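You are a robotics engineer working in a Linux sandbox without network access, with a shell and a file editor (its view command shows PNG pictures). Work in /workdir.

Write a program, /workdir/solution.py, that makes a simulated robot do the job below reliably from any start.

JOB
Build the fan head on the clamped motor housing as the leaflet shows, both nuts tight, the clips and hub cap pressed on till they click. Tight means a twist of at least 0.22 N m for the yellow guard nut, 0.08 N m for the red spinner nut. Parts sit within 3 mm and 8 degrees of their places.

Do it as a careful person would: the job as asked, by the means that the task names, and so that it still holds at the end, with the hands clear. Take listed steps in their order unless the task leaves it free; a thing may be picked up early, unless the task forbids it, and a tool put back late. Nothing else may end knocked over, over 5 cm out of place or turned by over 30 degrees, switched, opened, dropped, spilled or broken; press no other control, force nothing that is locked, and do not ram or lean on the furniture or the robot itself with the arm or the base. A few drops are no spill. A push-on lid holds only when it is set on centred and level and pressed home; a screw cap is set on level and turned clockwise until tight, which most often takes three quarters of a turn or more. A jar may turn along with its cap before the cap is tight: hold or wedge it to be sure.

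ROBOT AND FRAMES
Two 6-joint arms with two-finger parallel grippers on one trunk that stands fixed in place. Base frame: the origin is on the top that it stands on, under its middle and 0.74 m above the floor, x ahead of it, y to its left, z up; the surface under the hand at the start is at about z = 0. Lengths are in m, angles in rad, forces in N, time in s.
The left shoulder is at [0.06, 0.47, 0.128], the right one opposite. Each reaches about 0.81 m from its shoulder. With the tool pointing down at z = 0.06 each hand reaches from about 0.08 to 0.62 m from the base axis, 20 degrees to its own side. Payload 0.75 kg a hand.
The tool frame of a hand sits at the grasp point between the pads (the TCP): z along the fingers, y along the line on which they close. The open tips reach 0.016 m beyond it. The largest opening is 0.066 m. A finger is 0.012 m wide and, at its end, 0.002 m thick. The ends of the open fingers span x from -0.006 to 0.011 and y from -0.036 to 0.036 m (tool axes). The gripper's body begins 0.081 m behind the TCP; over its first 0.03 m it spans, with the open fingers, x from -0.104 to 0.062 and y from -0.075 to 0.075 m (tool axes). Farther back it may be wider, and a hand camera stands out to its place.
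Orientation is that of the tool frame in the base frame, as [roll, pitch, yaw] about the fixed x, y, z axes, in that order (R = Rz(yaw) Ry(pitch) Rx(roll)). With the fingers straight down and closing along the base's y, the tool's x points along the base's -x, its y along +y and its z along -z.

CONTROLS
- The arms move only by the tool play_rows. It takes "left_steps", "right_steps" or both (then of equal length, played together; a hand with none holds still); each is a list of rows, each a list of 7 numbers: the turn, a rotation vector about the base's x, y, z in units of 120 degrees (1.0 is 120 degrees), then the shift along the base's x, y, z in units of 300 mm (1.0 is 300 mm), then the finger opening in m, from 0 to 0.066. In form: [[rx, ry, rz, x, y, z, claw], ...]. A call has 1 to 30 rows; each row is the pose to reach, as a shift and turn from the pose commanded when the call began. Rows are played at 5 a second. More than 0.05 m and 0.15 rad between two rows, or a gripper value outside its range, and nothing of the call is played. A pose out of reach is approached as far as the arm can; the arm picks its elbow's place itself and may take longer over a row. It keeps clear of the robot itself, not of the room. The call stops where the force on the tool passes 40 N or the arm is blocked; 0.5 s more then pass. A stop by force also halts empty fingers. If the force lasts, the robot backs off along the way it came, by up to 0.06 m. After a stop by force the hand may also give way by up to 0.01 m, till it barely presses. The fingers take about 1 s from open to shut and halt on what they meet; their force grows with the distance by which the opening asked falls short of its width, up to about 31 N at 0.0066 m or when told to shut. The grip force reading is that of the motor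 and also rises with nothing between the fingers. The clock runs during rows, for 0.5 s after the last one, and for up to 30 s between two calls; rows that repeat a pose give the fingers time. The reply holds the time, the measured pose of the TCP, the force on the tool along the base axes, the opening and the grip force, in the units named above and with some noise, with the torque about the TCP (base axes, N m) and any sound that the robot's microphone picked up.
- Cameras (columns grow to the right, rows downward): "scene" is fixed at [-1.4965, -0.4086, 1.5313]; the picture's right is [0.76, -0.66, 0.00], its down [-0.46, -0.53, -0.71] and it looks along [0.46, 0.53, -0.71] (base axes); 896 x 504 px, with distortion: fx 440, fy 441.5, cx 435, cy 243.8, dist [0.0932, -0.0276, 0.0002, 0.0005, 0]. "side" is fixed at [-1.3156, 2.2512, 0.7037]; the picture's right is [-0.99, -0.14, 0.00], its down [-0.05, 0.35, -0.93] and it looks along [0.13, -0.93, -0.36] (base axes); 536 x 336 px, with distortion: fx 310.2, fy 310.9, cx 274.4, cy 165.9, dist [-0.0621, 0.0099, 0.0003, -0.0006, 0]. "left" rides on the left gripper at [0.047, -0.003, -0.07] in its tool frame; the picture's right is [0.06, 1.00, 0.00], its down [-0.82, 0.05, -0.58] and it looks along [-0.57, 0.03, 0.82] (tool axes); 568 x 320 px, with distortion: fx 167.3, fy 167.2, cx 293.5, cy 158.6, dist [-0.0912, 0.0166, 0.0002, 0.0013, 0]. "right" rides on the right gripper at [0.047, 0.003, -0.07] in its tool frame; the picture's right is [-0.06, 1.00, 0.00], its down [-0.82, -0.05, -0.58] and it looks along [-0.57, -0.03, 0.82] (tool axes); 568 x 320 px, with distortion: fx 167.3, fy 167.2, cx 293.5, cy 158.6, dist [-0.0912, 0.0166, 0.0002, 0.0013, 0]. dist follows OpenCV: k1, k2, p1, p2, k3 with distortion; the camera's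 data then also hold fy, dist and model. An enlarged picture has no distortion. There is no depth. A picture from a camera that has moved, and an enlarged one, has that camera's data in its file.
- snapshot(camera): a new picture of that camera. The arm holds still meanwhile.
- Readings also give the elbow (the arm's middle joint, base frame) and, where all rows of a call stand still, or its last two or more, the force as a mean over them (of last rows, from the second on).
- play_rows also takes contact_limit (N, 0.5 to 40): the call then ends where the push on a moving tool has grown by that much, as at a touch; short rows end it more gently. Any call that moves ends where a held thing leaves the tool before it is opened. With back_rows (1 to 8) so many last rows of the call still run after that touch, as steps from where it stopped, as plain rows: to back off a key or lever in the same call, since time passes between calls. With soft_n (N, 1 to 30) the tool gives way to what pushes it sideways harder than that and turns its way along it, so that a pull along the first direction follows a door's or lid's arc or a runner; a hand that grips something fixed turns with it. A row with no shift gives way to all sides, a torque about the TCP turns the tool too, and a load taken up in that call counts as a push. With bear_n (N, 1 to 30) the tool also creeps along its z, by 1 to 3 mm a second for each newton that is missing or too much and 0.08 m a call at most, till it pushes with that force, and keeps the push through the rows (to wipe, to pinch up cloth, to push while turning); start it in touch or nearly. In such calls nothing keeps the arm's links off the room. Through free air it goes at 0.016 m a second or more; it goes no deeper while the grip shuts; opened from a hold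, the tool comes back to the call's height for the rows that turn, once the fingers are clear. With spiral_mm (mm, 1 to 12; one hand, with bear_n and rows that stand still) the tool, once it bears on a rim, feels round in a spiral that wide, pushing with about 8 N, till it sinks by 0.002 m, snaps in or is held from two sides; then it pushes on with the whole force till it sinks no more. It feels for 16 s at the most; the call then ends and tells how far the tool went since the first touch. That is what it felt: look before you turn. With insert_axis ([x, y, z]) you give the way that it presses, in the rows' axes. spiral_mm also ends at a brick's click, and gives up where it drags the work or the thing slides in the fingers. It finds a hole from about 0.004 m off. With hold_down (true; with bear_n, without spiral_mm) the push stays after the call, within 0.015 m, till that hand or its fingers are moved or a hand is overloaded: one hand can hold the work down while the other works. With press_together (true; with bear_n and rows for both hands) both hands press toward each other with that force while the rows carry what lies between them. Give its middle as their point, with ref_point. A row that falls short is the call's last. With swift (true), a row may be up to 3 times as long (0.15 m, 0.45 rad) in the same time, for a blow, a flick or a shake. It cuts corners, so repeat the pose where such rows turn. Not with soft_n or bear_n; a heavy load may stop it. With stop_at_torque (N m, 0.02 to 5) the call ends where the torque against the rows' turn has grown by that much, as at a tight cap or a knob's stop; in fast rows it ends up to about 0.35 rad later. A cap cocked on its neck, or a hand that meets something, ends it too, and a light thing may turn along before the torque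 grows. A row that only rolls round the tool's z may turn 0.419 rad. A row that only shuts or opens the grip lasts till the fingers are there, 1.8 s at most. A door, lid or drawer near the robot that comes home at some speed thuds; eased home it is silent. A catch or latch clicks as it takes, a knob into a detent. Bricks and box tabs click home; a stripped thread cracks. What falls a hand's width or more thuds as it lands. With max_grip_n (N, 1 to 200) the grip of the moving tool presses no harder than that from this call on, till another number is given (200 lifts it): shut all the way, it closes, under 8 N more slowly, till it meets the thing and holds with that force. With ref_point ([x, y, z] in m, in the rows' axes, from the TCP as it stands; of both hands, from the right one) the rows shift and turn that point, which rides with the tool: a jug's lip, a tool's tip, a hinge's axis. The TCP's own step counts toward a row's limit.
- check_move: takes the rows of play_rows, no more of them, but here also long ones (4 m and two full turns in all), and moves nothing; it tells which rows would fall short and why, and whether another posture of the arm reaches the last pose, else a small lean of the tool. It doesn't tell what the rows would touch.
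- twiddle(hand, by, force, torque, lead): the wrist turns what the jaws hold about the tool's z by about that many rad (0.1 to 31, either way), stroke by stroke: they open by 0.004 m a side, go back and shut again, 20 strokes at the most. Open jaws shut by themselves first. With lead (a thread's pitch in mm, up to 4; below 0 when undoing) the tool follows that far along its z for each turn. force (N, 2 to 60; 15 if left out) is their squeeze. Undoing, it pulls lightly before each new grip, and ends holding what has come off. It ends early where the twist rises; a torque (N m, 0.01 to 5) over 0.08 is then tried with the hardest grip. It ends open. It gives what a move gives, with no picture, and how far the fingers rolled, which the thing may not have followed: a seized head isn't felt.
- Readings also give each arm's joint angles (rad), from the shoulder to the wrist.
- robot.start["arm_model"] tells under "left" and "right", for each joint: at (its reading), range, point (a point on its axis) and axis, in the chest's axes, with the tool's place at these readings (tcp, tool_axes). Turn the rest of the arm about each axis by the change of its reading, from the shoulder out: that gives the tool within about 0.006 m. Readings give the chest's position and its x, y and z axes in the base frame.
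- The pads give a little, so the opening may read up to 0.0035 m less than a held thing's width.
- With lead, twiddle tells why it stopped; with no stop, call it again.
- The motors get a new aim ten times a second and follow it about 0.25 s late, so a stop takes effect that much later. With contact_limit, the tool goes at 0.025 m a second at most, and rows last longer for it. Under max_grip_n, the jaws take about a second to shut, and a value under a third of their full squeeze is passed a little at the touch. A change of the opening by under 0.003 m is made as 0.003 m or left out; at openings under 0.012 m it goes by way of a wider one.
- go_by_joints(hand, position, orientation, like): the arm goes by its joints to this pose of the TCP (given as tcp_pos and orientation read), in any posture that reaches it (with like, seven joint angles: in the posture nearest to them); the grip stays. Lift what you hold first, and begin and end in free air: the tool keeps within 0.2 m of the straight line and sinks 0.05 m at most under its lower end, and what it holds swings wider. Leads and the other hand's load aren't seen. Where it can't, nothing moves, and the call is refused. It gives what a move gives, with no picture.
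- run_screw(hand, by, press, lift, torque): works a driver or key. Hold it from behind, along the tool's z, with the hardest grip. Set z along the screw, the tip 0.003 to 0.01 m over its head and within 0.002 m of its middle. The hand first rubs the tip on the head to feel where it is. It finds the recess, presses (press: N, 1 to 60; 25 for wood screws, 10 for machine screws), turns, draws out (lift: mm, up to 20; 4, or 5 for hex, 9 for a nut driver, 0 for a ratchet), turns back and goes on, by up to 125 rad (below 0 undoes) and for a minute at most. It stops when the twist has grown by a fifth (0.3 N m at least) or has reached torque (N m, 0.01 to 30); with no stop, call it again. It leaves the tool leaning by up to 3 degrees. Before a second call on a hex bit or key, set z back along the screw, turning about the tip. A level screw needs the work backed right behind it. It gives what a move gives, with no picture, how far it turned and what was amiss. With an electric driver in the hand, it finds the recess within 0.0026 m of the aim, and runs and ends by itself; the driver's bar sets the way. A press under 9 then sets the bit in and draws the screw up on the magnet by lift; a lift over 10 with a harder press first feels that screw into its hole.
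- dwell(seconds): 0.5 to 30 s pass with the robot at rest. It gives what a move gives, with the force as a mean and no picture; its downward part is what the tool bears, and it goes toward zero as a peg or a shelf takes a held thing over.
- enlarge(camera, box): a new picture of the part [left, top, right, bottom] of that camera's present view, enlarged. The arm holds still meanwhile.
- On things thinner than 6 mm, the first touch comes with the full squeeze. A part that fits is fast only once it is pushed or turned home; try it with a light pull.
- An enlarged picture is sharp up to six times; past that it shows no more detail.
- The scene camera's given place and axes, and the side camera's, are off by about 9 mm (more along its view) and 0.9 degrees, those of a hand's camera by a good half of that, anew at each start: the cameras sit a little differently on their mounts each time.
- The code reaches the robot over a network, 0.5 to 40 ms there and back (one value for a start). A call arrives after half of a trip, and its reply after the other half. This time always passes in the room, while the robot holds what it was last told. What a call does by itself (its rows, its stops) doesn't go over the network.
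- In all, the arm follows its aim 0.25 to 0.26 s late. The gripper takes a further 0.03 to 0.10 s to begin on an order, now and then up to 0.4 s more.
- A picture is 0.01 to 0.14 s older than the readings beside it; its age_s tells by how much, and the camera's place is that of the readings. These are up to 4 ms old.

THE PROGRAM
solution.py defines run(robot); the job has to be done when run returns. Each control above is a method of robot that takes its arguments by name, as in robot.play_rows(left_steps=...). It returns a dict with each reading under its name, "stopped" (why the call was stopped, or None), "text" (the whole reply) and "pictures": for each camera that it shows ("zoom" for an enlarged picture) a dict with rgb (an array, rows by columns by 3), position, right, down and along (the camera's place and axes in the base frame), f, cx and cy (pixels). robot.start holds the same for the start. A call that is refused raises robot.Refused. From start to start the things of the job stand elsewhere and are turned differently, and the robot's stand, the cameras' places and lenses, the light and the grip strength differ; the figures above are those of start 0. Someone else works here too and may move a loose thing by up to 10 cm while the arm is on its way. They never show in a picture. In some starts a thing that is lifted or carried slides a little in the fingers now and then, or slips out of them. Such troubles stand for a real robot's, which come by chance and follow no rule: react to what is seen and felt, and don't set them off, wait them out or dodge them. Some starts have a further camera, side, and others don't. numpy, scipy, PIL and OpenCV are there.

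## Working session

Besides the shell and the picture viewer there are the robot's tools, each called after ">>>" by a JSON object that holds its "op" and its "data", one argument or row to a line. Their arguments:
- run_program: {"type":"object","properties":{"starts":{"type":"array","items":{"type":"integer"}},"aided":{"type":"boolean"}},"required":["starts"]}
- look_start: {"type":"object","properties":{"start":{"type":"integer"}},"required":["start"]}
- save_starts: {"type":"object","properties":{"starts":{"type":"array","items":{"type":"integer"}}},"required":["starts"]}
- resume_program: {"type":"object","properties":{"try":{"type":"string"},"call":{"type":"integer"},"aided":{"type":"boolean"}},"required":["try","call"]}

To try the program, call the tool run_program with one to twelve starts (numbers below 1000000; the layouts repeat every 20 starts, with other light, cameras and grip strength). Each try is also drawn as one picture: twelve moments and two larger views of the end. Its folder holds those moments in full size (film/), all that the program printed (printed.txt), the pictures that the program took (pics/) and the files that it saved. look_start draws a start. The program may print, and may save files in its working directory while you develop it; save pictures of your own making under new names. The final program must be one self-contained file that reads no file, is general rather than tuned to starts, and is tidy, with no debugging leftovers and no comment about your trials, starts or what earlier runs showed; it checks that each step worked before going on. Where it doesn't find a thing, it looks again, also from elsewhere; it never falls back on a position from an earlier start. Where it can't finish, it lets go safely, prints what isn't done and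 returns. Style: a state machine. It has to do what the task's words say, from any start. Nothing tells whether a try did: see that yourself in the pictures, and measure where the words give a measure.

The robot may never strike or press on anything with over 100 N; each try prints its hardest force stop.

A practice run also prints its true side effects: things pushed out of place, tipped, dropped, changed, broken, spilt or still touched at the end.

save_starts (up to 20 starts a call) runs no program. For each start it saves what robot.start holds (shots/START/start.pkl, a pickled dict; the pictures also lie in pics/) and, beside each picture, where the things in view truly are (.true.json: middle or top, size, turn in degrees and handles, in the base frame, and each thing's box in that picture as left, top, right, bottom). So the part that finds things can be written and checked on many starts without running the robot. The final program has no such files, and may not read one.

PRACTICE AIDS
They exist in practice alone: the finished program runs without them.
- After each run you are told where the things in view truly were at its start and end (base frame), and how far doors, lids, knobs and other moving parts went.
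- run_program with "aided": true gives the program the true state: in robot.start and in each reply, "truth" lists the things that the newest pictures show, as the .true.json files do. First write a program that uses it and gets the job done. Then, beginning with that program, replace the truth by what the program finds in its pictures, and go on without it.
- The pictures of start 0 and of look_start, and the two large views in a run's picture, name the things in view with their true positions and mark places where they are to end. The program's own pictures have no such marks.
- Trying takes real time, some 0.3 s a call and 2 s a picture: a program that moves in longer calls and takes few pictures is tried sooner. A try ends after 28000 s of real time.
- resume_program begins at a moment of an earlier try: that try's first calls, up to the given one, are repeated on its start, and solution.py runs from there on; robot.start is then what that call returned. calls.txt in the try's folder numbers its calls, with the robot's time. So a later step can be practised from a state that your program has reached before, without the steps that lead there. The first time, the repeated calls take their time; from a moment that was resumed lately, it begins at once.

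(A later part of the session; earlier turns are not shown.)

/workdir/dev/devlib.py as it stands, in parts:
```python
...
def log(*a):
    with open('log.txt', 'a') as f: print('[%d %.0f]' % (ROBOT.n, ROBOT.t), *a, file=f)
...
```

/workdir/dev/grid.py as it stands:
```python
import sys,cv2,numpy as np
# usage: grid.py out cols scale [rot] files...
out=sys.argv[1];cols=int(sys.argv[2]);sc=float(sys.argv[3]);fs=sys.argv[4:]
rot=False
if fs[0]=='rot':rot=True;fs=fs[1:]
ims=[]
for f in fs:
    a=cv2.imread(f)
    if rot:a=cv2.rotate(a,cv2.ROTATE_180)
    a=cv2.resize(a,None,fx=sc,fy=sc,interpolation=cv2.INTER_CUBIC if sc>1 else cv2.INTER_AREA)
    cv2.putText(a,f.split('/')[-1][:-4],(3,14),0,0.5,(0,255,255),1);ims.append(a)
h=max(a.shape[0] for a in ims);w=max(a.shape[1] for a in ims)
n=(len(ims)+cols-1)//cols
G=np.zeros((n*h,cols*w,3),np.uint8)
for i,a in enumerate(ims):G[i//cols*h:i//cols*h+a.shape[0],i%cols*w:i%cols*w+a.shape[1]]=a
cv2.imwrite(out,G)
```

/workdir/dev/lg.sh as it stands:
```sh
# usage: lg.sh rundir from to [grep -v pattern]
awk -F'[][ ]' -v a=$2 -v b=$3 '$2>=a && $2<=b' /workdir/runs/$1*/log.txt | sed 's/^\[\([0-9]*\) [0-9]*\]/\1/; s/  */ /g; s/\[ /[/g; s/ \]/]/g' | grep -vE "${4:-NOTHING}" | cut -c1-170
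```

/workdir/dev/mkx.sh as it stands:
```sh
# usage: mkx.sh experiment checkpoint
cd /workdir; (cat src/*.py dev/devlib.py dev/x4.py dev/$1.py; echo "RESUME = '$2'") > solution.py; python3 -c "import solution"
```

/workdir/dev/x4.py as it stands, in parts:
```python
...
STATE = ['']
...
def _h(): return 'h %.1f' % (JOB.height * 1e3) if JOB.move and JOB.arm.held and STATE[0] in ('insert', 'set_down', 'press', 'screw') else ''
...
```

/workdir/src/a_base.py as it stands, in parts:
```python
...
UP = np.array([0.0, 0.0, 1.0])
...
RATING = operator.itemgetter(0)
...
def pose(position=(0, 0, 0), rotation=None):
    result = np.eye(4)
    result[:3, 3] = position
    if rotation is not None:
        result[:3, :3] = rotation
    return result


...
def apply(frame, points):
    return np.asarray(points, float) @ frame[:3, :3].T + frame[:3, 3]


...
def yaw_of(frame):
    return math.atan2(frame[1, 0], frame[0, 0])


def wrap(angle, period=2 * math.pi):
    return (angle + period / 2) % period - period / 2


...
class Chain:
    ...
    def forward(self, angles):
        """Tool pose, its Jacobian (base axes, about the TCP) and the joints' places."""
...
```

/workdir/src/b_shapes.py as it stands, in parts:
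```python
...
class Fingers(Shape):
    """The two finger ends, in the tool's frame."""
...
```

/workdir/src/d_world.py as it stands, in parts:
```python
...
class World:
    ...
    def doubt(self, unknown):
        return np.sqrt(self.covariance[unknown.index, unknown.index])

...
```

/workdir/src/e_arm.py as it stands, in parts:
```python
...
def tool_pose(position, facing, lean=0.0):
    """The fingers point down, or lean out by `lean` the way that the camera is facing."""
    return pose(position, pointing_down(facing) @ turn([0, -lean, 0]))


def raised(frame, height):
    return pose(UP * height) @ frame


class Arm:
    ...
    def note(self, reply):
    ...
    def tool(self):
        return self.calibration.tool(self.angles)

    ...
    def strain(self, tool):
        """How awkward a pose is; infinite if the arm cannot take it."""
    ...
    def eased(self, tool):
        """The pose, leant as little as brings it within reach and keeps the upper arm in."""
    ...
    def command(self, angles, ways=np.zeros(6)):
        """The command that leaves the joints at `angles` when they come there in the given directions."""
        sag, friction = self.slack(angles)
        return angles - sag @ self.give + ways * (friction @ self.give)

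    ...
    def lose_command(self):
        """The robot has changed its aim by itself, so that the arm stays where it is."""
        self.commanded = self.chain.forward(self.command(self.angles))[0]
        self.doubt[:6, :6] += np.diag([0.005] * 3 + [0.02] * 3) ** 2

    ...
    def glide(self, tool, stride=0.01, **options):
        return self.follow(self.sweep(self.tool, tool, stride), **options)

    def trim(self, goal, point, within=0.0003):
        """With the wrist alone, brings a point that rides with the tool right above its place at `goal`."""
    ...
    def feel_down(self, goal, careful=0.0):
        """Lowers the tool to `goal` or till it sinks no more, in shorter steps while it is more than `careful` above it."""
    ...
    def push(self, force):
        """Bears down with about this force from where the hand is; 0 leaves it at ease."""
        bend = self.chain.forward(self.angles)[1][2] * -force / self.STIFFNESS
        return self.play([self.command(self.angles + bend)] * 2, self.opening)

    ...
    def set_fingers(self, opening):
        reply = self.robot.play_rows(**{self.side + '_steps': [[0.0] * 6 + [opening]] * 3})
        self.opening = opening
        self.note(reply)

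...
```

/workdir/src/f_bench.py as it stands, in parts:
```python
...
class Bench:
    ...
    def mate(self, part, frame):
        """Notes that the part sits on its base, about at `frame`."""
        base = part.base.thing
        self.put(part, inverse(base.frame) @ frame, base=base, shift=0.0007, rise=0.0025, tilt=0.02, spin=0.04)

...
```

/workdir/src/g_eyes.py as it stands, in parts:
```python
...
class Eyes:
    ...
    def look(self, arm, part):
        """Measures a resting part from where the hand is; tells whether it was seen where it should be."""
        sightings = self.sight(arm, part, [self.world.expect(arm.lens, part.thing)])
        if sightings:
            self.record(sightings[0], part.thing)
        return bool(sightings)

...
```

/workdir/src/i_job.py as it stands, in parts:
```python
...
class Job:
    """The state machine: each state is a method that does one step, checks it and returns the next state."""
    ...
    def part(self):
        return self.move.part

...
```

```bash
cd /workdir; cat > dev/x5.py <<'EOF'

def bear(a, n, rows=8, **k):
    r = ROBOT.play_rows(**{a.side + '_steps': [[0.0] * 6 + [a.opening]] * rows}, **(dict(bear_n=n, insert_axis=[0, 0, -1]) if n else {}))
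    a.note(r); log('bear', n, _h(), r[a.side + '_mean force'], r[a.side + '_contact_force'], r['stopped'], r.get('heard'), a.tool[:3, 3] * 1e3)
    return r
def press(j):
    STATE[0] = 'press'
    bear(j.arm, 5); bear(j.arm, 0, 3); j.arm.lose_command(); j.arm.push(0); j.fastened = False
    return j.release
Job.press = press
VAR = [(0.2, 0.0087), (-0.2, -0.001), (0.2, 0.0065), (-0.2, 0.001), (0.2, 0.0087)]
def tamp(self):
    arm, shape = self.arm, self.part.shape
    lean, x = VAR.pop(0); log('VAR', lean, x)
    tips = np.array([x, 0, Fingers.tip]); top = self.part.thing.position + UP * shape.top
    opts = []
    for f in np.arange(24) * math.pi / 12:
        t = tool_pose((0, 0, 0), f, lean); t[:3, 3] = top - apply(t, tips)
        opts.append((arm.strain(raised(t, 0.015)) + 0.3 * wrap(f - yaw_of(arm.tool) - math.pi) ** 2, t))
    goal = min(opts, key=RATING)[1]
    arm.glide(raised(goal, 0.022))
    self.eyes.look(arm, self.part); goal = pose(self.part.thing.position + UP * shape.top - top) @ goal
    arm.set_fingers(0.0)
    arm.glide(raised(goal, 0.005))
    arm.trim(goal, tips, 0.0005)
    arm.feel_down(raised(goal, -0.002))
    for n in range(12, 31, 2):
        r = bear(arm, n)
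        if r.get('heard') or r['stopped']: break
    self.fastened = bool(r.get('heard'))
    bear(arm, 0, 3); arm.lose_command(); arm.push(0)
    self.bench.mate(self.part, self.target)
    arm.glide(arm.eased(raised(arm.tool, 0.016)))
    arm.set_fingers(shape.hold.opening)
    return self.verify
Job.tamp = tamp
EOF
sh dev/mkx.sh x5 /workdir/runs/030_start48/ck_352_choose.pkl
```

```text
(no output)
```

>>> {"op": "resume_program", "data": {
  "try": "030_start48",
  "call": 352
}}

```text
start 48: the program ran to its end; ended at 1117 s after 276 calls; force stops 0; side effects: none; picture: runs/033_start48/film.png
truly, at the start (base frame, m): fan motor middle [0.481, 0.32, 0.039], turned 31.0 degrees; grey rear guard middle [0.191, 0.078, 0.022], turned 159.0 degrees; teal rotor middle [0.554, 0.215, 0.01], turned 92.0 degrees; white front guard middle [0.282, -0.198, 0.026], turned -120.0 degrees; yellow guard nut middle [0.318, 0.33, 0.007], turned -160.0 degrees; red spinner nut middle [0.442, -0.374, 0.008], turned 125.0 degrees; teal hub cap middle [0.302, -0.368, 0.007], turned 86.0 degrees; blue guard clip middle [0.479, -0.415, 0.007], turned 85.0 degrees; blue guard clip middle [0.511, -0.263, 0.007], turned 44.0 degrees; blue guard clip middle [0.531, -0.446, 0.007], turned -147.0 degrees
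truly, at the end (base frame, m): fan motor middle [0.36, -0.021, 0.087], turned -94.0 degrees; grey rear guard middle [0.361, -0.02, 0.092], turned -179.0 degrees; teal rotor middle [0.368, -0.02, 0.106], turned 44.0 degrees; white front guard middle [0.36, -0.02, 0.127], turned -89.0 degrees; yellow guard nut middle [0.36, -0.02, 0.081], turned 151.0 degrees; teal hub cap middle [0.302, -0.368, 0.007], turned 86.0 degrees; blue guard clip middle [0.286, -0.097, 0.112], turned 112.0 degrees; blue guard clip middle [0.284, 0.054, 0.113], turned -136.0 degrees; blue guard clip middle [0.511, -0.263, 0.007], turned 44.0 degrees; blue guard clip middle [0.531, -0.446, 0.007], turned -147.0 degrees
verify: the blue guard clip is not home
verify: the blue guard clip is not home
grasp: the fingers did not get down to the blue guard clip
choose: not found: blue guard clip
choose: not found: blue guard clip
Not mounted: blue guard clip, blue guard clip, blue guard clip, teal hub cap
```

```bash
cd /workdir; sh dev/lg.sh 033_start48 0 999 'regard|held|STATE (app|gra|lift|carry|rel)|fingers' | awk '/STATE insert/{skip=1} /bear 5/{skip=0} !skip'
```

```text
352 STATE choose 
352 MOVE blue guard clip right effort 1.4 from [480.9 -416.2 -0.] to seat lean 0.00
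354 look blue guard clip 0.83 n 64/77 moved [-0.3 -1.2 -0.1 -0.5 -0.2 -0.1]
355 glide miss [-0.6 -0.1 1.1] [-0.6 2.1 -1.2] F [0.6 -0.1 -1.6] w 26.6
356 look blue guard clip 0.81 n 62/77 moved [-0.1 0. -0.2 0.1 -0.1 0.]
357 glide miss [-0.3 0.2 0.9] [-0.5 -2. -0.3] F [4.2 0.1 -0.2] w 26.6
360 glide miss [0.8 0.6 -0.2] [-2.9 -1.1 2.6] F [7.8 0.8 -1.1] w 14.1
369 bear 5 h 0.9 [0.95, 1.83, 5.96] [3.5, 6.1, 16.9] None None [289.6 -95.7 127.1]
370 bear 0 h 0.9 [3.29, 5.97, 15.76] [3.2, 5.9, 15.1] None None [289.5 -95.6 127.1]
371 push 0 h 0.9 F [3.7 5.3 15.6] w 14.1
373 glide miss [-0.3 -1.8 -11.9] [4.4 16.9 0.8] F [3.3 2.2 -0.4] w 23.2
374 look blue guard clip 0.72 n 57/79 moved [0.6 -0.2 -0.5 -2.3 9.8 0.2]
374 VAR 0.2 0.0087
375 glide miss [-0.4 -0.3 -1.8] [-0.2 7.8 -2.] F [0.8 3.6 0.5] w 23.2
376 look blue guard clip 0.72 n 58/80 moved [0. -0.1 -0.2 2.8 -4.7 -0.]
378 glide miss [-0.1 -0.8 0.1] [1.8 5.3 3.2] F [1. 2.5 0.] w 0.0
382 trim miss [-0.4 -0.1 5.5] [-2.5 4.7 1.3] F [-2.3 -1.7 -3.7]
383 glide miss [0.4 -0.5 -0.3] [-0.9 0.7 1.6] F [-2.9 -3.6 -3.6] w 0.0
384 glide miss [1.1 0.4 4.3] [-1.8 -9.1 -1.3] F [0.3 -1.4 5.2] w 0.0
385 bear 12 [2.32, 2.38, 15.27] [2.5, 1.8, 17.9] None None [292.2 -93. 136.8]
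386 bear 14 [2.34, 2.29, 18.08] [2.5, 1.5, 18.6] None None [292.1 -93. 136.8]
387 bear 16 [1.69, 0.95, 19.77] [0.4, 0.9, 19.7] None None [292. -93. 136.8]
388 bear 18 [0.79, -0.04, 21.89] [0.3, -0.7, 22.1] None None [291.9 -93. 136.8]
389 bear 20 [-0.01, -1.14, 24.21] [0.3, -1.9, 24.4] None None [291.8 -93. 136.8]
390 bear 22 [-1.17, -1.58, 25.96] [-1.9, -2.3, 25.4] None None [291.8 -92.9 136.8]
391 bear 24 [-2.0, -2.87, 28.39] [-2.4, -3.3, 27.6] None None [291.8 -92.9 136.7]
392 bear 26 [-2.84, -4.22, 30.59] [-4.4, -4.8, 29.8] None None [291.7 -92.8 136.8]
393 bear 28 [-3.68, -5.55, 32.71] [-4.0, -5.4, 31.1] None None [291.7 -92.8 136.7]
394 bear 30 [-4.39, -6.82, 34.15] [-5.3, -6.8, 34.4] None None [291.7 -92.7 136.8]
395 bear 0 [-4.73, -7.04, 33.9] [-4.6, -8.1, 33.4] None None [291.7 -92.6 136.8]
396 push 0 F [-5.1 -7.1 32.2] w 0.0
397 glide miss [-1.2 -1.9 -15.4] [-1.2 23. 4.4] F [-2.6 -3.4 11.3] w 0.0
398 STATE verify blue guard clip
399 look blue guard clip 0.71 n 57/80 moved [1.1 0.6 1.2 -0.3 8.1 -0.8]
399 TROUBLE verify the blue guard clip is not home
399 STATE recover blue guard clip
400 push 0 F [-0.5 -0.2 4.1] w 27.0
402 glide miss [-0.6 -0.7 -16.4] [9.6 38.7 -1.9] F [-1.5 -2. -2.5] w 27.0
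402 STATE choose 
402 MOVE blue guard clip right effort 3.0 from [286.9 -97.5 106.] to seat lean 0.00
404 look blue guard clip 0.82 n 63/77 moved [0.3 -0.2 0.2 -3.4 -3.4 0.1]
405 glide miss [-1.1 -0.5 -8.7] [5.5 21.3 -5.3] F [-2.3 -4.3 -0.1] w 27.0
406 look blue guard clip 0.73 n 56/77 moved [0.3 -0.2 0.1 0.7 -0.7 -0.]
407 glide miss [-1.1 -0.4 -4.] [1.8 9.5 -1.] F [-1.2 -4.4 2.2] w 27.0
408 glide miss [0.3 0. -2.9] [4.8 6.5 -1.9] F [-4.6 -5.2 0.8] w 27.0
411 bear 5 h -0.4 [-1.99, -2.78, 7.09] [-2.5, -3.8, 5.9] None None [290.2 -93.9 121.2]
412 bear 0 h -0.4 [-2.61, -3.71, 6.07] [-3.7, -2.9, 6.2] None None [290.2 -93.9 121.2]
413 push 0 h -0.4 F [-2.6 -3.4 6.] w 12.9
415 glide miss [-0.5 -1.3 -9.2] [3.7 19.1 -1.5] F [4. 5.6 2.9] w 23.2
416 look blue guard clip 0.71 n 57/80 moved [0.7 0.7 -0.4 -3.2 4.5 -0.7]
416 VAR -0.2 -0.001
417 glide miss [0.3 0.3 -1.3] [0.8 3.5 -6.5] F [3.4 3.7 1.4] w 23.2
418 look blue guard clip 0.81 n 61/75 moved [0.1 -0.3 0.1 2.4 -2.3 0.1]
420 glide miss [-0.1 -0.8 -1.3] [1.9 2.7 0.1] F [-4.3 -8.1 -5.3] w 0.0
423 trim miss [0.2 0.4 3.9] [1.2 -2.5 1.7] F [1.6 2.5 0.9]
424 glide miss [0.5 0.6 1.] [2. 0.4 3.] F [3.8 5. 6.5] w 0.0
425 glide miss [0.1 0.6 4.6] [-2.8 -13.4 2.3] F [0.6 -0.2 3.7] w 0.0
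426 bear 12 [3.81, 4.97, 14.24] [1.2, 2.0, 13.4] None None [288.4 -94.6 135.3]
427 bear 14 [3.75, 4.8, 18.16] [2.7, 4.3, 18.0] None None [288.3 -94.7 135.3]
428 bear 16 [4.0, 5.03, 20.16] [3.8, 4.0, 18.5] None None [288.3 -94.7 135.3]
429 bear 18 [3.89, 4.64, 22.43] [3.5, 4.1, 22.4] None None [288.3 -94.6 135.2]
430 bear 20 [3.08, 3.66, 23.98] [2.4, 3.1, 25.6] None None [288.2 -94.6 135.3]
431 bear 22 [4.17, 4.88, 26.85] [3.8, 4.9, 27.5] None None [288. -94.7 135.2]
432 bear 24 [2.56, 3.32, 28.59] [1.7, 3.2, 30.4] None None [287.9 -94.6 135.1]
433 bear 26 [2.39, 3.05, 30.59] [2.4, 3.2, 30.7] None None [288. -94.6 135.1]
434 REPLY play_rows None snap []
434 bear 28 [3.01, 3.78, 32.9] [1.8, 1.7, 33.0] None snap [287.6 -95.4 134.4]
435 bear 0 [1.62, 1.57, 31.86] [1.4, 1.4, 32.2] None None [287.6 -95.4 134.4]
436 push 0 F [1.2 1.6 31.4] snap w 0.0
437 glide miss [-0.6 -1.5 -15.6] [3.4 24. 0.8] F [-3.2 -5.2 8.3] w 0.0
438 STATE verify blue guard clip
439 look blue guard clip 0.85 n 52/78 moved [0.9 -0.8 0.2 9.7 4.6 0.5]
439 HOME blue guard clip [0.7 0.2 0.2] [10.3 -3.3]
439 STATE choose 
439 MOVE blue guard clip left effort 1.8 from [140.5 -81.3 -0.1] to seat lean -0.15
442 look blue guard clip 0.96 n 76/79 moved [0.3 -1.4 0.3 -0.3 -0.3 -0.2]
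443 glide miss [1.2 0.4 -1.3] [-0.7 4.5 -1.8] F [1.2 -6.7 0.8] w 27.0
444 look blue guard clip 0.76 n 61/80 moved [-0.3 -0.3 -0.1 -0.5 -0.2 -0.2]
445 glide miss [0.5 -0.3 -0.9] [-0.1 1.5 -2.7] F [2.2 -10. 0.6] w 27.0
448 glide miss [0. 0.1 -1.8] [-0.1 4. -2.] F [-0.3 -4.4 -1.1] w 13.7
459 bear 5 h 0.1 [2.07, -3.49, 5.9] [2.8, -5.7, 14.0] None None [288. 50.6 125.4]
460 bear 0 h 0.1 [3.62, -6.26, 13.44] [3.3, -7.0, 13.2] None None [288. 50.6 125.4]
461 push 0 h 0.1 F [3.1 -6.1 11.9] w 13.3
463 glide miss [-0.9 2. -11.5] [-4.2 19.2 -0.1] F [0.7 -3.9 1.1] w 23.2
464 look blue guard clip 0.71 n 57/80 moved [-0.1 -1. -1. 4.6 3. 0.6]
464 VAR 0.2 0.0065
465 glide miss [0.3 -1. -0.8] [-2. 4.6 2.9] F [5.1 -10.2 3.1] w 23.2
466 look blue guard clip 0.66 n 53/80 moved [-0.4 -0.7 0.1 -1.4 -0.6 0.2]
468 glide miss [-0. 0.9 0.7] [-1.5 2.6 0.9] F [-2.6 4.2 -3.6] w 0.0
470 trim miss [0. 0.2 5.] [3.3 -1.7 -4.] F [0.3 -0.5 -2.7]
471 glide miss [0.5 0.4 1.2] [1.6 -4.6 -2.] F [-0.9 2.7 1.8] w 0.0
472 glide miss [0.6 -0.1 5.4] [0.5 -11.5 -0.9] F [0.6 -2. 6.9] w 0.0
473 bear 12 [2.43, -4.59, 14.32] [3.2, -5.7, 15.2] None None [290.6 48.2 137.1]
474 bear 14 [2.46, -4.15, 18.34] [1.8, -3.8, 18.1] None None [290.6 48.3 137.1]
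475 bear 16 [1.36, -2.4, 20.25] [1.1, -1.9, 22.1] None None [290.5 48.3 137.1]
476 bear 18 [0.35, -0.65, 22.12] [0.0, -0.3, 22.7] None None [290.5 48.3 137.1]
477 bear 20 [-0.28, 0.25, 24.02] [-0.6, 0.2, 24.5] None None [290.4 48.2 137.1]
478 bear 22 [-0.67, 1.31, 26.46] [-0.4, 2.1, 27.5] None None [290.3 48.2 137.1]
479 bear 24 [-1.57, 1.22, 28.78] [-2.8, 2.0, 29.8] None None [290.3 48.1 137.1]
480 bear 26 [-2.03, 2.44, 30.96] [-1.6, 3.5, 31.6] None None [290.2 48.1 137.1]
481 bear 28 [-2.64, 3.51, 32.84] [-3.5, 4.3, 32.8] None None [290.2 47.9 137.1]
482 bear 30 [-3.41, 4.61, 35.14] [-3.6, 5.3, 34.3] None None [290.1 47.8 137.1]
483 bear 0 [-3.96, 5.47, 35.23] [-4.0, 5.6, 33.6] None None [290.1 47.8 137.1]
484 push 0 F [-4.2 5.5 34.6] w 0.0
485 glide miss [-1.2 1.4 -15.5] [-2.4 15.1 -0.4] F [-5.1 10.2 10.1] w 0.0
486 STATE verify blue guard clip
487 look blue guard clip 0.71 n 57/80 moved [-1.3 -1.1 0.7 5.5 4. 1.2]
487 TROUBLE verify the blue guard clip is not home
487 STATE recover blue guard clip
488 push 0 F [-1.3 2.9 1.1] w 27.0
490 glide miss [-1.2 2.8 -19.1] [-13.6 41.6 -1.] F [0.8 -1.8 1.2] w 27.0
490 STATE choose 
490 MOVE blue guard clip left effort 3.3 from [285.7 52.6 105.7] to seat lean 0.00
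492 look blue guard clip 0.86 n 67/78 moved [-0.4 -0.4 0.3 0.2 0.7 0.1]
493 glide miss [-0.4 1.4 -15.2] [-9.2 32.3 -1.5] F [-4.7 7. -2.7] w 27.0
494 look blue guard clip 0.70 n 55/79 moved [-0. -0.5 0.2 1.7 0.5 -0.]
495 glide miss [-0.1 1.4 -10.5] [-9.6 21.9 4.5] F [-0.1 0.6 3.2] w 27.0
496 glide miss [0.2 -0.1 -9.] [-5.6 17.8 -1.6] F [-0.8 0.7 2.2] w 27.0
496 STATE recover blue guard clip
497 push 0 F [-5. 9.2 -1.] w 27.0
499 glide miss [-0.8 2.1 -12.9] [-9.7 30.4 0.7] F [-2.8 5.1 -2.6] w 27.0
499 STATE choose 
502 spot blue guard clip 0.85 n 41/81 moved [6. -8.5 0. -0.5 -0.4 -0.]
505 spot blue guard clip 0.22 n 17/78 moved [-1.3 5.6 0.1 0.7 0.7 -0.]
506 spot blue guard clip 0.92 n 44/82 moved [7.8 -5.2 -0.3 0.4 -1.2 0.]
509 spot blue guard clip 0.95 n 39/81 moved [4. -9.6 -0.6 -1.4 -0.7 0.]
510 spot blue guard clip 0.23 n 18/80 moved [-7.4 1.8 0.1 1.1 0.2 -0.]
513 spot blue guard clip 1.00 n 36/82 moved [3.6 -10.2 -0.3 -1. 0.1 0.]
514 spot blue guard clip 1.00 n 18/82 moved [7.9 -4.8 0. -0.1 0.3 -0.]
519 spot blue guard clip 0.95 n 35/83 moved [2.4 -10.5 -0.1 -0.3 -0.7 -0.]
520 spot blue guard clip 0.23 n 19/81 moved [4.5 -8.2 0. 0.4 0.3 0.]
523 spot blue guard clip 0.25 n 20/80 moved [1.7 -8.3 0. 0.1 0.1 0.]
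524 spot blue guard clip 0.88 n 50/82 moved [5.1 -6.7 -0.2 -0.5 -0.4 0.]
528 spot blue guard clip 0.18 n 15/83 moved [1.1 6.3 0.1 -0.8 -0.7 -0.]
529 spot blue guard clip 1.00 n 28/82 moved [7.7 -7.9 -0.1 -0. 0.1 0.]
530 spot blue guard clip 0.19 n 16/83 moved [-2.2 -2. -0.1 0.4 0.4 0.]
537 spot blue guard clip 0.28 n 23/81 moved [-4.4 6.6 0.1 -0.2 0.2 -0.]
542 spot blue guard clip 0.88 n 30/81 moved [10.8 -2.3 0.1 -0.5 0.1 -0.]
545 spot blue guard clip 1.00 n 32/81 moved [7.7 -7.9 -0.1 -0.3 0.1 0.]
548 spot blue guard clip 0.20 n 16/81 moved [-0.8 4.7 0.1 -0.1 -0.4 -0.]
549 spot blue guard clip 0.27 n 22/81 moved [2.3 -4.6 0. 0. 0.2 -0.]
550 spot blue guard clip 1.00 n 32/81 moved [9.7 -5.5 -0.1 -0.2 -0.1 0.]
558 spot blue guard clip 0.87 n 40/82 moved [5.8 -8.4 0. -0.4 -0.9 -0.]
559 spot blue guard clip 0.78 n 32/83 moved [7.9 -5.9 0.1 0.1 -0.7 -0.]
561 TROUBLE choose not found: blue guard clip
561 STATE recover None
561 STATE choose 
564 spot blue guard clip 0.87 n 47/81 moved [5.2 -7.6 -0.3 -0.2 -0.2 0.]
567 spot blue guard clip 0.26 n 20/78 moved [-2.2 4.3 -0. 0.2 0.1 0.]
568 spot blue guard clip 1.00 n 24/82 moved [8.6 -5.5 -0.2 0.3 -1. 0.]
571 spot blue guard clip 0.23 n 18/79 moved [-5. -0.6 0. 0.8 0.2 0.]
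572 spot blue guard clip 1.00 n 36/81 moved [4.2 -10.5 -0.6 -1.3 -0.8 0.]
575 spot blue guard clip 0.90 n 52/82 moved [7.2 -6.8 -0.3 -1.4 -0.1 0.]
576 spot blue guard clip 0.37 n 25/82 moved [6.2 -1.7 -0.3 0.1 0.3 0.1]
581 spot blue guard clip 0.88 n 46/83 moved [2.1 -9.8 -0.3 -0.4 -1.2 0.]
582 spot blue guard clip 0.24 n 18/81 moved [1.9 -5.8 0.1 -0. 0.7 -0.]
583 spot blue guard clip 0.88 n 43/82 moved [1.1 -10.9 -0.1 0.3 -1.6 0.]
586 spot blue guard clip 0.23 n 18/80 moved [2.7 6.6 -0. 0.4 0.3 0.]
587 spot blue guard clip 0.87 n 47/82 moved [5.2 -8.1 -0.2 -0.2 -0.2 0.]
588 spot blue guard clip 0.82 n 40/81 moved [7.2 -8.6 -0.1 -0.2 -0.3 0.]
592 spot blue guard clip 0.18 n 15/82 moved [-1.1 2.3 0.1 -0.3 -1.1 -0.]
593 spot blue guard clip 0.87 n 47/82 moved [7.1 -7.3 -0. -0.2 -0.1 0.]
594 spot blue guard clip 0.87 n 41/81 moved [8.5 -4.8 0.1 0.2 -0.1 -0.]
597 spot blue guard clip 0.20 n 16/81 moved [4.3 -6.4 0. 0.4 0.4 -0.]
602 spot blue guard clip 0.32 n 26/81 moved [2.6 4.2 0. -0.1 0. 0.]
607 spot blue guard clip 0.89 n 33/82 moved [10.7 -2.3 0.1 -0.2 0.1 -0.]
608 spot blue guard clip 0.38 n 23/82 moved [6.7 9.3 0. -0.3 0.1 -0.]
611 spot blue guard clip 0.89 n 48/81 moved [6.8 -7.7 0.1 -0.2 -0.1 -0.]
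614 spot blue guard clip 0.20 n 16/81 moved [-1.1 4.2 0.1 -0. -0.4 -0.]
615 spot blue guard clip 0.27 n 22/81 moved [1.7 -5.7 0.1 0.5 0.5 -0.]
616 spot blue guard clip 1.00 n 25/81 moved [9.9 -6.2 -0. 0.1 0. 0.]
624 spot blue guard clip 0.89 n 48/82 moved [6.5 -6.1 -0.2 -0.6 -0.9 0.]
625 spot blue guard clip 0.80 n 40/82 moved [8.5 -4.2 -0. -0.2 -0.8 -0.]
627 TROUBLE choose not found: blue guard clip
627 STATE recover None
627 STATE choose 
627 STATE finish None
628 cpu 14.887499663
```

```bash
cd /workdir; ls runs | tr '\n' ' '; echo; for f in runs/02[0-9]*/log.txt runs/030*/log.txt; do if grep -q 'snap' $f; then echo "== $f"; grep -E 'STATE (press|tamp)|push [1-9]' $f | awk '/STATE/{if(l)print s, l; s=$4" "$6; l=""} /push/{l=$0} END{print s,l}' | sed 's/  */ /g' | cut -c1-110; fi; done
```

```text
002_start4 003_start4 004_start4 005_start1 005_start4 006_start4 007_start4 008_start0 008_start4 009_start4 010_start4 011_start4 012_start4 013_start4 014_start4 015_start4 016_start4 017_start4 018_start4 019_start4 020_start4 021_start4 022_start4 023_start4 024_start4 025_start4 026_start22 027_start20 027_start21 027_start23 027_start24 027_start25 027_start26 027_start27 027_start28 027_start29 027_start30 028_start31 028_start32 028_start33 028_start34 028_start35 028_start36 028_start37 028_start38 028_start39 029_start48 030_start41 030_start42 030_start48 030_start53 031_start48 032_start48 033_start48 
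== runs/024_start4/log.txt
 [339 636] push 32 tcp [242.96 -46.42 121.15] F [ 0.2 -1.1 -0.5] T [0.09, 0.19, -0.01] w 12.9 gf 33.3
== runs/025_start4/log.txt
 [361 679] push 20 tcp [314.24 26.16 160.75] F [ 9.4 18.4 19.8] T [0.38, -0.49, 0.03] w 41.7 gf 32.9
== runs/029_start48/log.txt
press guard [463 859] push 32 h -5.5 F [-5.6 -7.6 -3. ] w 12.9
press guard [481 880] push 20 h -0.8 F [ 1. 7.1 18.9] snap w 13.3
press guard [508 920] push 32 h -6.6 F [-4.3 8.5 -2.1] w 12.9
== runs/030_start41/log.txt
press guard [388 726] push 16 h 0.3 F [ 7.9 8.9 19.7] snap w 14.1
press guard [416 768] push 20 h 0.6 F [13. 9.6 22.4] snap w 14.1
press guard [442 809] push 20 h -0.6 F [-0.6 10.4 20.1] w 14.1
tamp guard [458 829] push 28 F [2.2 7.9 2.4] w 0.3
press guard [477 858] push 20 h -0.1 F [ 1.4 -13.7 20.5] snap w 14.1
press guard [504 898] push 16 h -2.8 F [16.1 19.6 19. ] snap w 13.4
press hub [534 946] push 16 h -1.2 F [ 8.7 -4. 16.5] snap w 41.9
== runs/030_start42/log.txt
press guard [437 818] push 20 h 0.3 F [ 8.4 10.8 21.9] snap w 14.1
press guard [465 862] push 20 h 0.0 F [ 5.3 -6.3 18.7] snap w 13.2
press guard [492 900] push 20 h 0.3 F [ 4.1 2.8 20.1] snap w 14.1
press guard [515 934] push 20 h -2.8 F [ 7.7 11.2 6.5] w 13.2
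tamp guard 
== runs/030_start48/log.txt
press guard [372 724] push 20 h -1.8 F [ 5.4 12.6 18.1] snap w 14.1
press guard [397 762] push 20 h 0.6 F [ 11.3 -18.2 22.2] w 13.3
tamp guard [410 779] push 24 F [-3.5 6.1 -1.1] w 0.0
press guard [427 799] push 16 h -0.1 F [ 6. -11.8 20.5] snap w 13.3
press guard [453 838] push 20 h -1.1 F [13.4 16.5 22.9] w 13.3
tamp guard [467 856] push 28 F [3.5 2.1 4.5] w 0.4
press guard [485 876] push 20 h -3.3 F [12.6 14.9 22.7] w 13.3
tamp guard [500 895] push 28 F [ 1. -0.4 2.3] w 0.4
press guard [519 918] push 20 h -0.0 F [ 5.4 8.3 20.1] w 13.3
tamp guard [535 939] push 28 F [2.2 3.7 4.2] w 0.4
press guard [553 960] push 20 h -0.4 F [ 8.6 12.7 23.5] w 13.3
tamp guard [566 976] push 24 F [2.6 3. 2. ] w 0.0
press guard [584 998] push 20 h -3.2 F [10. 17.9 21.2] w 13.3
tamp guard [598 1017] push 20 F [13.5 18.1 26. ] snap w 0.0
press guard [625 1059] push 16 h -1.9 F [-5.8 -8.6 -4.5] w 12.9
tamp guard [640 1080] push 20 F [-10.5 -14.2 -6.1] w 0.0
press guard [657 1108] push 12 h -1.3 F [ 6.4 -16.7 17.4] snap w 13.3
press hub [681 1147] push 16 h -2.0 F [ 2.4 9.1 10.1] snap w 42.2
== runs/030_start53/log.txt
press guard [391 734] push 16 h 0.0 F [ 0.8 14.5 18.9] snap w 13.2
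press guard [414 767] push 20 h -0.9 F [1.3 2.8 1.3] snap w 13.5
press guard [439 802] push 16 h -0.2 F [ 6.1 12. 20. ] snap w 13.5
```

```bash
cd /workdir; cat > dev/x5.py <<'EOF'

def bear(a, n, rows=8, **k):
    r = ROBOT.play_rows(**{a.side + '_steps': [[0.0] * 6 + [a.opening]] * rows}, **(dict(bear_n=n, insert_axis=[0, 0, -1]) if n else {}))
    a.note(r); F, T = np.array(r[a.side + '_contact_force']), np.array(r[a.side + '_wrist_torque'])
    Tw = T + np.cross(a.tool[:3, 2] * 0.2, F) - np.cross(a.tool[:3, 2] * 0.21, UP * n)
    log('bear', n, _h(), np.array(r[a.side + '_mean force']), 'lat', np.array([-Tw[1], Tw[0]]) / 0.21, r['stopped'], r.get('heard'), a.tool[:3, 3] * 1e3)
    a.wrench = np.r_[F, T]
    return r
def relax(a):
    J = a.chain.forward(a.angles)[1]
    a.commanded = a.chain.forward(a.command(a.angles - J.T @ a.wrench / (a.STIFFNESS / 0.8)))[0]
    a.doubt[:6, :6] += np.diag([0.003] * 3 + [0.01] * 3) ** 2
    a.push(0)
def press(j):
    STATE[0] = 'press'
    bear(j.arm, 5); relax(j.arm); j.fastened = False
    return j.release
Job.press = press
V = dict(n0=(0.2, 0.0087, 0, 0), np=(0.2, 0.0117, 0, 0), nm=(0.2, 0.0047, 0, 0), ny=(0.2, 0.0087, 0.002, 0), nY=(0.2, 0.0087, -0.002, 0), flat=(0, 0.004, 0, 0), open6=(0, 0.004, 0, 0.006), open11=(0, 0.004, 0, 0.011),
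         f0=(-0.2, -0.001, 0, 0), fm=(-0.2, -0.004, 0, 0), fp=(-0.2, 0.002, 0, 0))
ORDER = ['np nm ny nY flat open6 fm fp open11', 'open11 open6 fm fp flat np', 'fp fm open6 np open11', 'open6 np fm open11']
def tamp(self):
    arm, shape = self.arm, self.part.shape
    for name in ORDER.pop(0).split():
        lean, x, y, opening = V[name]; log('VAR', name)
        tips = np.array([x, y, Fingers.tip]); top = self.part.thing.position + UP * shape.top
        opts = []
        for f in np.arange(24) * math.pi / 12:
            t = tool_pose((0, 0, 0), f, lean); t[:3, 3] = top - apply(t, tips)
            opts.append((arm.strain(raised(t, 0.015)) + 0.3 * wrap(f - yaw_of(arm.tool) - math.pi) ** 2, t))
        goal = min(opts, key=RATING)[1]
        if opening > 0.003: arm.set_fingers(0.02)
        arm.glide(raised(goal, 0.016))
        arm.set_fingers(opening)
        arm.glide(raised(goal, 0.005))
        arm.trim(goal, tips, 0.0005)
        arm.feel_down(raised(goal, -0.002))
        for n in (14, 17, 20, 23):
            r = bear(arm, n)
            if r.get('heard') or r['stopped']: break
        relax(arm)
        arm.glide(arm.eased(raised(arm.tool, 0.016)))
        if r.get('heard'): break
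    self.fastened = True
    self.bench.mate(self.part, self.target)
    arm.set_fingers(shape.hold.opening)
    return self.verify
Job.tamp = tamp
EOF
sh dev/mkx.sh x5 /workdir/runs/030_start48/ck_352_choose.pkl
```

```text
(no output)
```

>>> {"op": "resume_program", "data": {
  "try": "030_start48",
  "call": 352
}}

```text
start 48: the program ran to its end; ended at 1234 s after 319 calls; force stops 0; side effects: none; picture: runs/034_start48/film.png
truly, at the start (base frame, m): fan motor middle [0.481, 0.32, 0.039], turned 31.0 degrees; grey rear guard middle [0.191, 0.078, 0.022], turned 159.0 degrees; teal rotor middle [0.554, 0.215, 0.01], turned 92.0 degrees; white front guard middle [0.282, -0.198, 0.026], turned -120.0 degrees; yellow guard nut middle [0.318, 0.33, 0.007], turned -160.0 degrees; red spinner nut middle [0.442, -0.374, 0.008], turned 125.0 degrees; teal hub cap middle [0.302, -0.368, 0.007], turned 86.0 degrees; blue guard clip middle [0.479, -0.415, 0.007], turned 85.0 degrees; blue guard clip middle [0.511, -0.263, 0.007], turned 44.0 degrees; blue guard clip middle [0.531, -0.446, 0.007], turned -147.0 degrees
truly, at the end (base frame, m): fan motor middle [0.36, -0.021, 0.087], turned -94.0 degrees; grey rear guard middle [0.36, -0.02, 0.092], turned -178.0 degrees; teal rotor middle [0.368, -0.02, 0.106], turned 44.0 degrees; white front guard middle [0.361, -0.021, 0.127], turned -88.0 degrees; yellow guard nut middle [0.36, -0.02, 0.081], turned 153.0 degrees; teal hub cap middle [0.302, -0.368, 0.007], turned 86.0 degrees; blue guard clip middle [0.287, -0.099, 0.112], turned 129.0 degrees; blue guard clip middle [0.281, 0.052, 0.112], turned -159.0 degrees; blue guard clip middle [0.492, -0.081, 0.007], turned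 -8.0 degrees; leaflet middle [0.679, -0.174, 0.133], turned -92.0 degrees
verify: the blue guard clip is not home
insert: the blue guard clip does not go on
verify: the right arm was stopped on its way
approach: the blue guard clip is not where it was
choose: not found: blue guard clip
Not mounted: blue guard clip, blue guard clip, teal hub cap
```

```bash
cd /workdir; sh dev/lg.sh 034_start48 0 999 'regard|held|STATE|glide|trim|look|spot|bear 1[47]|REPLY' 
```

```text
352 MOVE blue guard clip right effort 1.4 from [480.9 -416.2 -0.] to seat lean 0.00
358 fingers 14.1
371 bear 5 h 1.3 [2.6 3.6 7.6] lat [2.4 2.6] None None [289.2 -96.1 127.1]
372 push 0 h 1.5 F [-4. -4.7 -0.6] w 13.3
373 fingers 23.2
375 VAR np
377 fingers 0.0
388 bear 20 [2.9 3. 23.9] lat [2.9 2.2] None None [295.3 -88.1 136.1]
389 bear 23 [3.4 3.5 24.] lat [2.9 1.8] None None [296.4 -87. 127.9]
390 push 0 F [-18.1 -26.5 8.] w 0.0
391 VAR nm
393 fingers 0.0
407 bear 20 [-0.4 -1. 24.2] lat [-1.7 -2.7] None None [290.5 -93.1 137.]
408 bear 23 [-1.4 -2.8 27.1] lat [-2.6 -5.6] None None [290.4 -93.2 137.]
409 push 0 F [-3.5 -5.7 -3.] w 0.0
410 VAR ny
412 fingers 0.0
419 bear 20 [-1.5 -2.4 23.8] lat [-3.4 -4.6] None None [293.2 -94.2 136.8]
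420 bear 23 [-2.6 -3.9 27.2] lat [-3.6 -7.] None None [293.2 -94.1 136.8]
421 push 0 F [-2.8 -4.1 -3.4] w 0.0
422 VAR nY
424 fingers 0.0
435 bear 20 [-0.1 -0.8 24.] lat [-1. -3.] None None [289.7 -90.3 136.7]
436 bear 23 [-1.1 -2.5 27.1] lat [-2.5 -5.9] None None [289.7 -90.3 136.7]
437 push 0 F [-5.1 -5.4 -3.4] w 0.0
438 VAR flat
440 fingers 0.0
446 bear 20 [-0.5 -1. 23.5] lat [-2.9 -4.9] None snap [289.6 -95.1 135.1]
447 push 0 F [-0.7 -2.8 -2.5] snap w 0.0
449 fingers 27.0
450 HOME blue guard clip [-0. 1.5 0.7] [-0.4 14.]
450 MOVE blue guard clip left effort 1.9 from [140.5 -81.3 -0.1] to seat lean 0.00
458 fingers 13.7
475 bear 5 h 0.5 [2.4 -3.8 7.2] lat [3.2 -4.5] None None [289.4 51.1 124.8]
476 push 0 h 0.8 F [-8.5 9.1 3.] w 13.3
477 fingers 23.2
479 VAR open11
480 fingers 20.1
482 fingers 11.4
492 bear 20 [1.3 -3.4 24.4] lat [-1.4 -0.5] None None [289.9 48.7 134.6]
493 bear 23 [0.6 -1.9 28.] lat [-1.8 1.2] None None [289.7 48.4 134.5]
494 push 0 F [4. -7.6 4.4] w 10.6
495 VAR open6
496 fingers 19.8
498 fingers 5.3
504 push 0 F [-2.2 2.8 -2.6] snap w 5.3
506 fingers 26.2
507 HOME blue guard clip [-0.3 0.4 -0.1] [0.7 2.6]
507 MOVE blue guard clip right effort 2.0 from [532.6 -448. -0.] to seat lean 0.00
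514 fingers 13.3
528 bear 5 h 0.8 [4.2 4.1 5.7] lat [4.8 3.1] None None [437.1 -95.6 124.9]
529 push 0 h 1.8 F [-14.6 -9.5 -5.2] snap w 13.3
530 fingers 23.2
535 TROUBLE verify the blue guard clip is not home
536 push 0 F [4.8 4.5 3.6] snap w 65.7
537 fingers 65.7
538 MOVE blue guard clip right effort 2.1 from [513. -264.9 -0.] to seat lean 0.00
544 fingers 13.7
582 TROUBLE insert the blue guard clip does not go on
583 push 0 F [-8. -7.2 -3.8] snap w 13.3
589 fingers 23.2
591 MOVE blue guard clip right effort 3.9 from [440.6 -95.5 107.1] to seat lean 0.00
597 fingers 13.3
610 bear 5 h 9.2 [6.8 6.1 9.6] lat [8.9 6.2] None None [441.7 -100.8 135.4]
611 push 0 h 14.6 F [1.1 0.3 -1.7] snap w 13.3
612 fingers 23.2
616 TROUBLE verify the right arm was stopped on its way
617 push 0 F [-0.8 -2.3 0.2] snap w 65.7
618 fingers 65.7
619 MOVE blue guard clip right effort 3.3 from [438.5 -98.2 113.9] to seat lean 0.00
621 TROUBLE approach the blue guard clip is not where it was
622 push 0 F [-7.5 -6.8 -5.9] snap w 27.0
623 fingers 27.0
670 TROUBLE choose not found: blue guard clip
671 cpu 13.1649005
```

```bash
cd /workdir; sh dev/lg.sh 034_start48 516 545 'XXX'; sh dev/lg.sh 034_start48 495 505; cd runs/034_start48;  python3 ../../dev/grid.py /tmp/g.png 3 0.8 s52*.jpg s53*.jpg s59[0-9]*.jpg s61*.jpg
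```

```text
516 glide miss [0.4 -0.1 -1.4] [-0.9 -1.9 4.2] F [11.1 0.6 0.8] w 13.3
517 regard blue guard clip 0.91 0.91 n 53/80 moved [0. 0. 0. 0.4 -0.1 0.]
517 held [2.9 -0. 19.3] [0.9 -0.9 -1000.]
517 STATE carry blue guard clip
520 regard blue guard clip 0.90 0.90 n 52/80 moved [0. -0. 0. 0.1 -0.1 -0.]
520 held [2.8 -0. 19.2] [1. -1. -1000.]
520 STATE insert blue guard clip
521 glide h 14.2 miss [-0.1 -0.9 0.2] [-0.1 -0.3 2.1] F [3.3 2.1 -0.7] w 13.3
522 regard blue guard clip 0.81 0.81 n 46/80 moved [-0. 0. 0. 0.2 0.5 0.]
523 look white front guard 0.54 n 14/114 moved [0.3 0.1 -0.4 -1.3 6.2 0.5]
525 trim h 16.3 miss [-0.4 -0.2 2.1] [1.8 -1.9 0.6] F [-10. -8.1 -5.5]
526 glide h 11.2 miss [0.1 -0.8 0.4] [0. 3.2 -0.6] F [-5.6 -4.7 -3.3] w 13.3
527 glide h 7.2 miss [0.4 -0.1 1.5] [2.2 3.1 0.4] F [-6.7 -6.6 -4.4] w 13.3
528 bear 5 h 0.8 [4.2 4.1 5.7] lat [4.8 3.1] None None [437.1 -95.6 124.9]
529 push 0 h 1.8 F [-14.6 -9.5 -5.2] snap w 13.3
529 STATE release blue guard clip
530 fingers 23.2
531 glide miss [10.1 0.9 4.4] [42.2 7.9 10.6] F [7.7 6.1 3.2] w 23.2
532 look blue guard clip 0.15 n 3/78 moved [0.2 -0.1 1. -0.9 -1. 0.]
532 STATE verify blue guard clip
533 look blue guard clip 0.11 n 2/80 moved [-0.4 -0.9 0.1 1.9 -1.2 0.8]
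535 look blue guard clip 0.90 n 71/79 moved [-2.3 -4.4 -0.1 3.5 -1.7 3.9]
535 TROUBLE verify the blue guard clip is not home
535 STATE recover blue guard clip
536 push 0 F [4.8 4.5 3.6] snap w 65.7
537 fingers 65.7
538 glide miss [0.9 -0.6 -4.5] [-4.5 7.1 -1.7] F [1.2 0.7 -0.5] w 65.7
538 STATE choose 
538 MOVE blue guard clip right effort 2.1 from [513. -264.9 -0.] to seat lean 0.00
538 STATE approach blue guard clip
540 look blue guard clip 0.91 n 71/78 moved [0.3 -0.8 -0.2 -0.6 -0. 0.1]
541 glide miss [-0.4 -0.7 -0.2] [-0.5 1. 4.4] F [-7.7 -3.1 -2.7] w 26.6
542 look blue guard clip 0.80 n 63/79 moved [0.8 -0.1 0.1 -0.2 1.2 -0.3]
542 STATE grasp blue guard clip
543 glide miss [0. -0.4 -0.1] [-1. 2.2 1.6] F [0.2 1.1 -0.9] w 26.6
544 fingers 13.7
545 regard blue guard clip 0.75 0.72 n 44/80 moved [0.5 -0.3 -0.2 -1.9 0.7 -0.6]
545 held [2.7 -0. 20.3] [1.1 -1.2 -1000.]
545 STATE lift blue guard clip
495 glide miss [-0.7 1.5 -3.5] [-3.4 10.2 1.7] F [-1.6 3.6 -3.2] w 10.6
495 VAR open6
496 fingers 19.8
497 glide miss [0. -0.3 0.] [2.2 3.2 -3.7] F [1.5 -2.9 0.8] w 19.8
498 fingers 5.3
499 glide miss [0.1 -0.4 0.1] [-0.3 -2.7 0.3] F [1.3 -2.8 -0.4] w 5.3
499 trim miss [0.2 -0.4 5.1] [-0.3 -2.7 0.3] F [1.3 -2.8 -0.4]
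500 glide miss [0.1 -0.9 0.4] [1.9 -2.8 0.3] F [-2. 2.9 -3.] w 5.3
501 glide miss [0.8 -0.7 5.] [0.6 -10.7 0.3] F [-0.7 0.6 3.4] w 5.3
502 bear 14 [1.9 -4.1 16.7] lat [-0. -2.] None None [290.4 50.2 136.1]
503 REPLY play_rows None snap []
503 bear 17 [1.4 -2.3 20.4] lat [-0.3 1.8] None snap [290.4 50.3 135.1]
504 push 0 F [-2.2 2.8 -2.6] snap w 5.3
505 glide miss [6.3 -2.4 2.1] [-7. -25.7 5.2] F [4.1 -10.4 3.6] w 5.3
```

View /tmp/g.png

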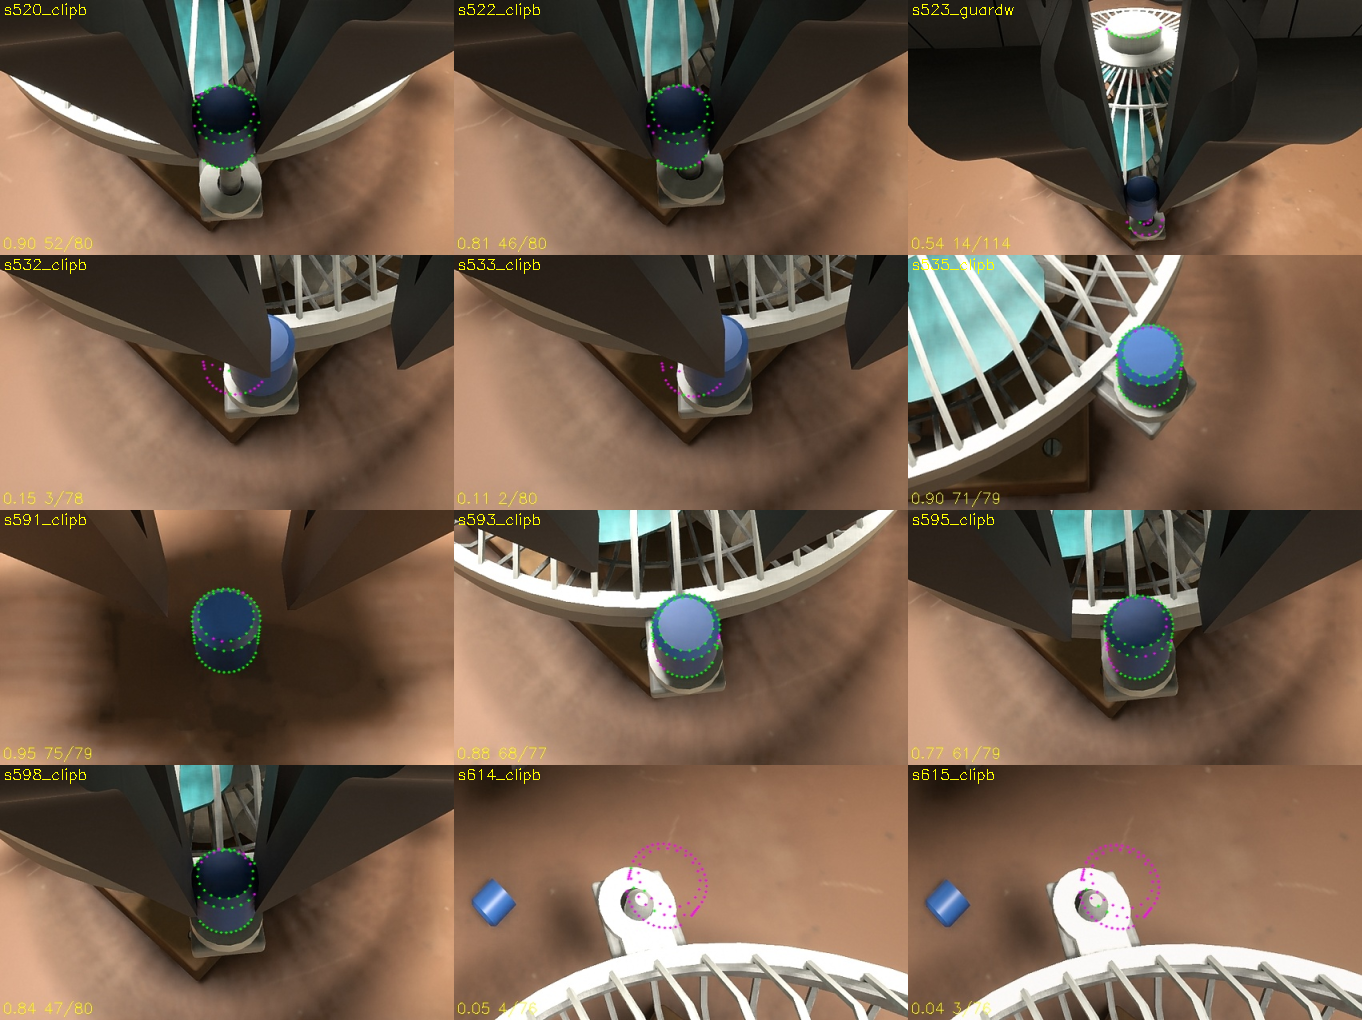

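```bash
cd /workdir; cat > dev/x5.py <<'EOF'

def press(j):
    STATE[0] = 'press'
    j.arm.push(8); j.arm.push(12); j.arm.push(0); j.fastened = False
    return j.release
Job.press = press
V = dict(n9=(0.3, 0.0087), n6=(0.3, 0.006), n3=(0.3, 0.0035), f1=(-0.3, -0.001), f4=(-0.3, -0.004), f2=(-0.3, 0.0015), flat=(0, 0.004))
ORDER = ['n9 n6 n3 flat', 'f1 f4 f2 flat', 'flat flat', 'f1 f2 f4 n6']
def tamp(self):
    arm, shape = self.arm, self.part.shape
    for name in ORDER.pop(0).split():
        lean, x = V[name]; log('VAR', name)
        tips = np.array([x, 0, Fingers.tip]); top = self.part.thing.position + UP * shape.top
        opts = []
        for f in np.arange(24) * math.pi / 12:
            t = tool_pose((0, 0, 0), f, lean); t[:3, 3] = top - apply(t, tips)
            opts.append((arm.strain(raised(t, 0.015)) + 0.3 * wrap(f - yaw_of(arm.tool) - math.pi) ** 2, t))
        goal = min(opts, key=RATING)[1]
        arm.set_fingers(0.023)
        arm.glide(raised(goal, 0.012))
        self.eyes.look(arm, self.part); goal = pose(self.part.thing.position + UP * shape.top - top) @ goal
        arm.set_fingers(0.005)
        arm.glide(raised(goal, 0.005))
        arm.trim(goal, tips, 0.0005)
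        arm.feel_down(raised(goal, -0.002))
        arm.heard = ''
        for n in (12, 15, 18, 21, 24):
            if not arm.push(n) or 'snap' in arm.heard: break
        arm.push(0)
        arm.glide(arm.eased(raised(arm.tool, 0.016)))
        if 'snap' in arm.heard: break
    self.fastened = True
    self.bench.mate(self.part, self.target)
    arm.set_fingers(shape.hold.opening)
    return self.verify
Job.tamp = tamp
EOF
sh dev/mkx.sh x5 /workdir/runs/030_start48/ck_352_choose.pkl
```

```text
(no output)
```

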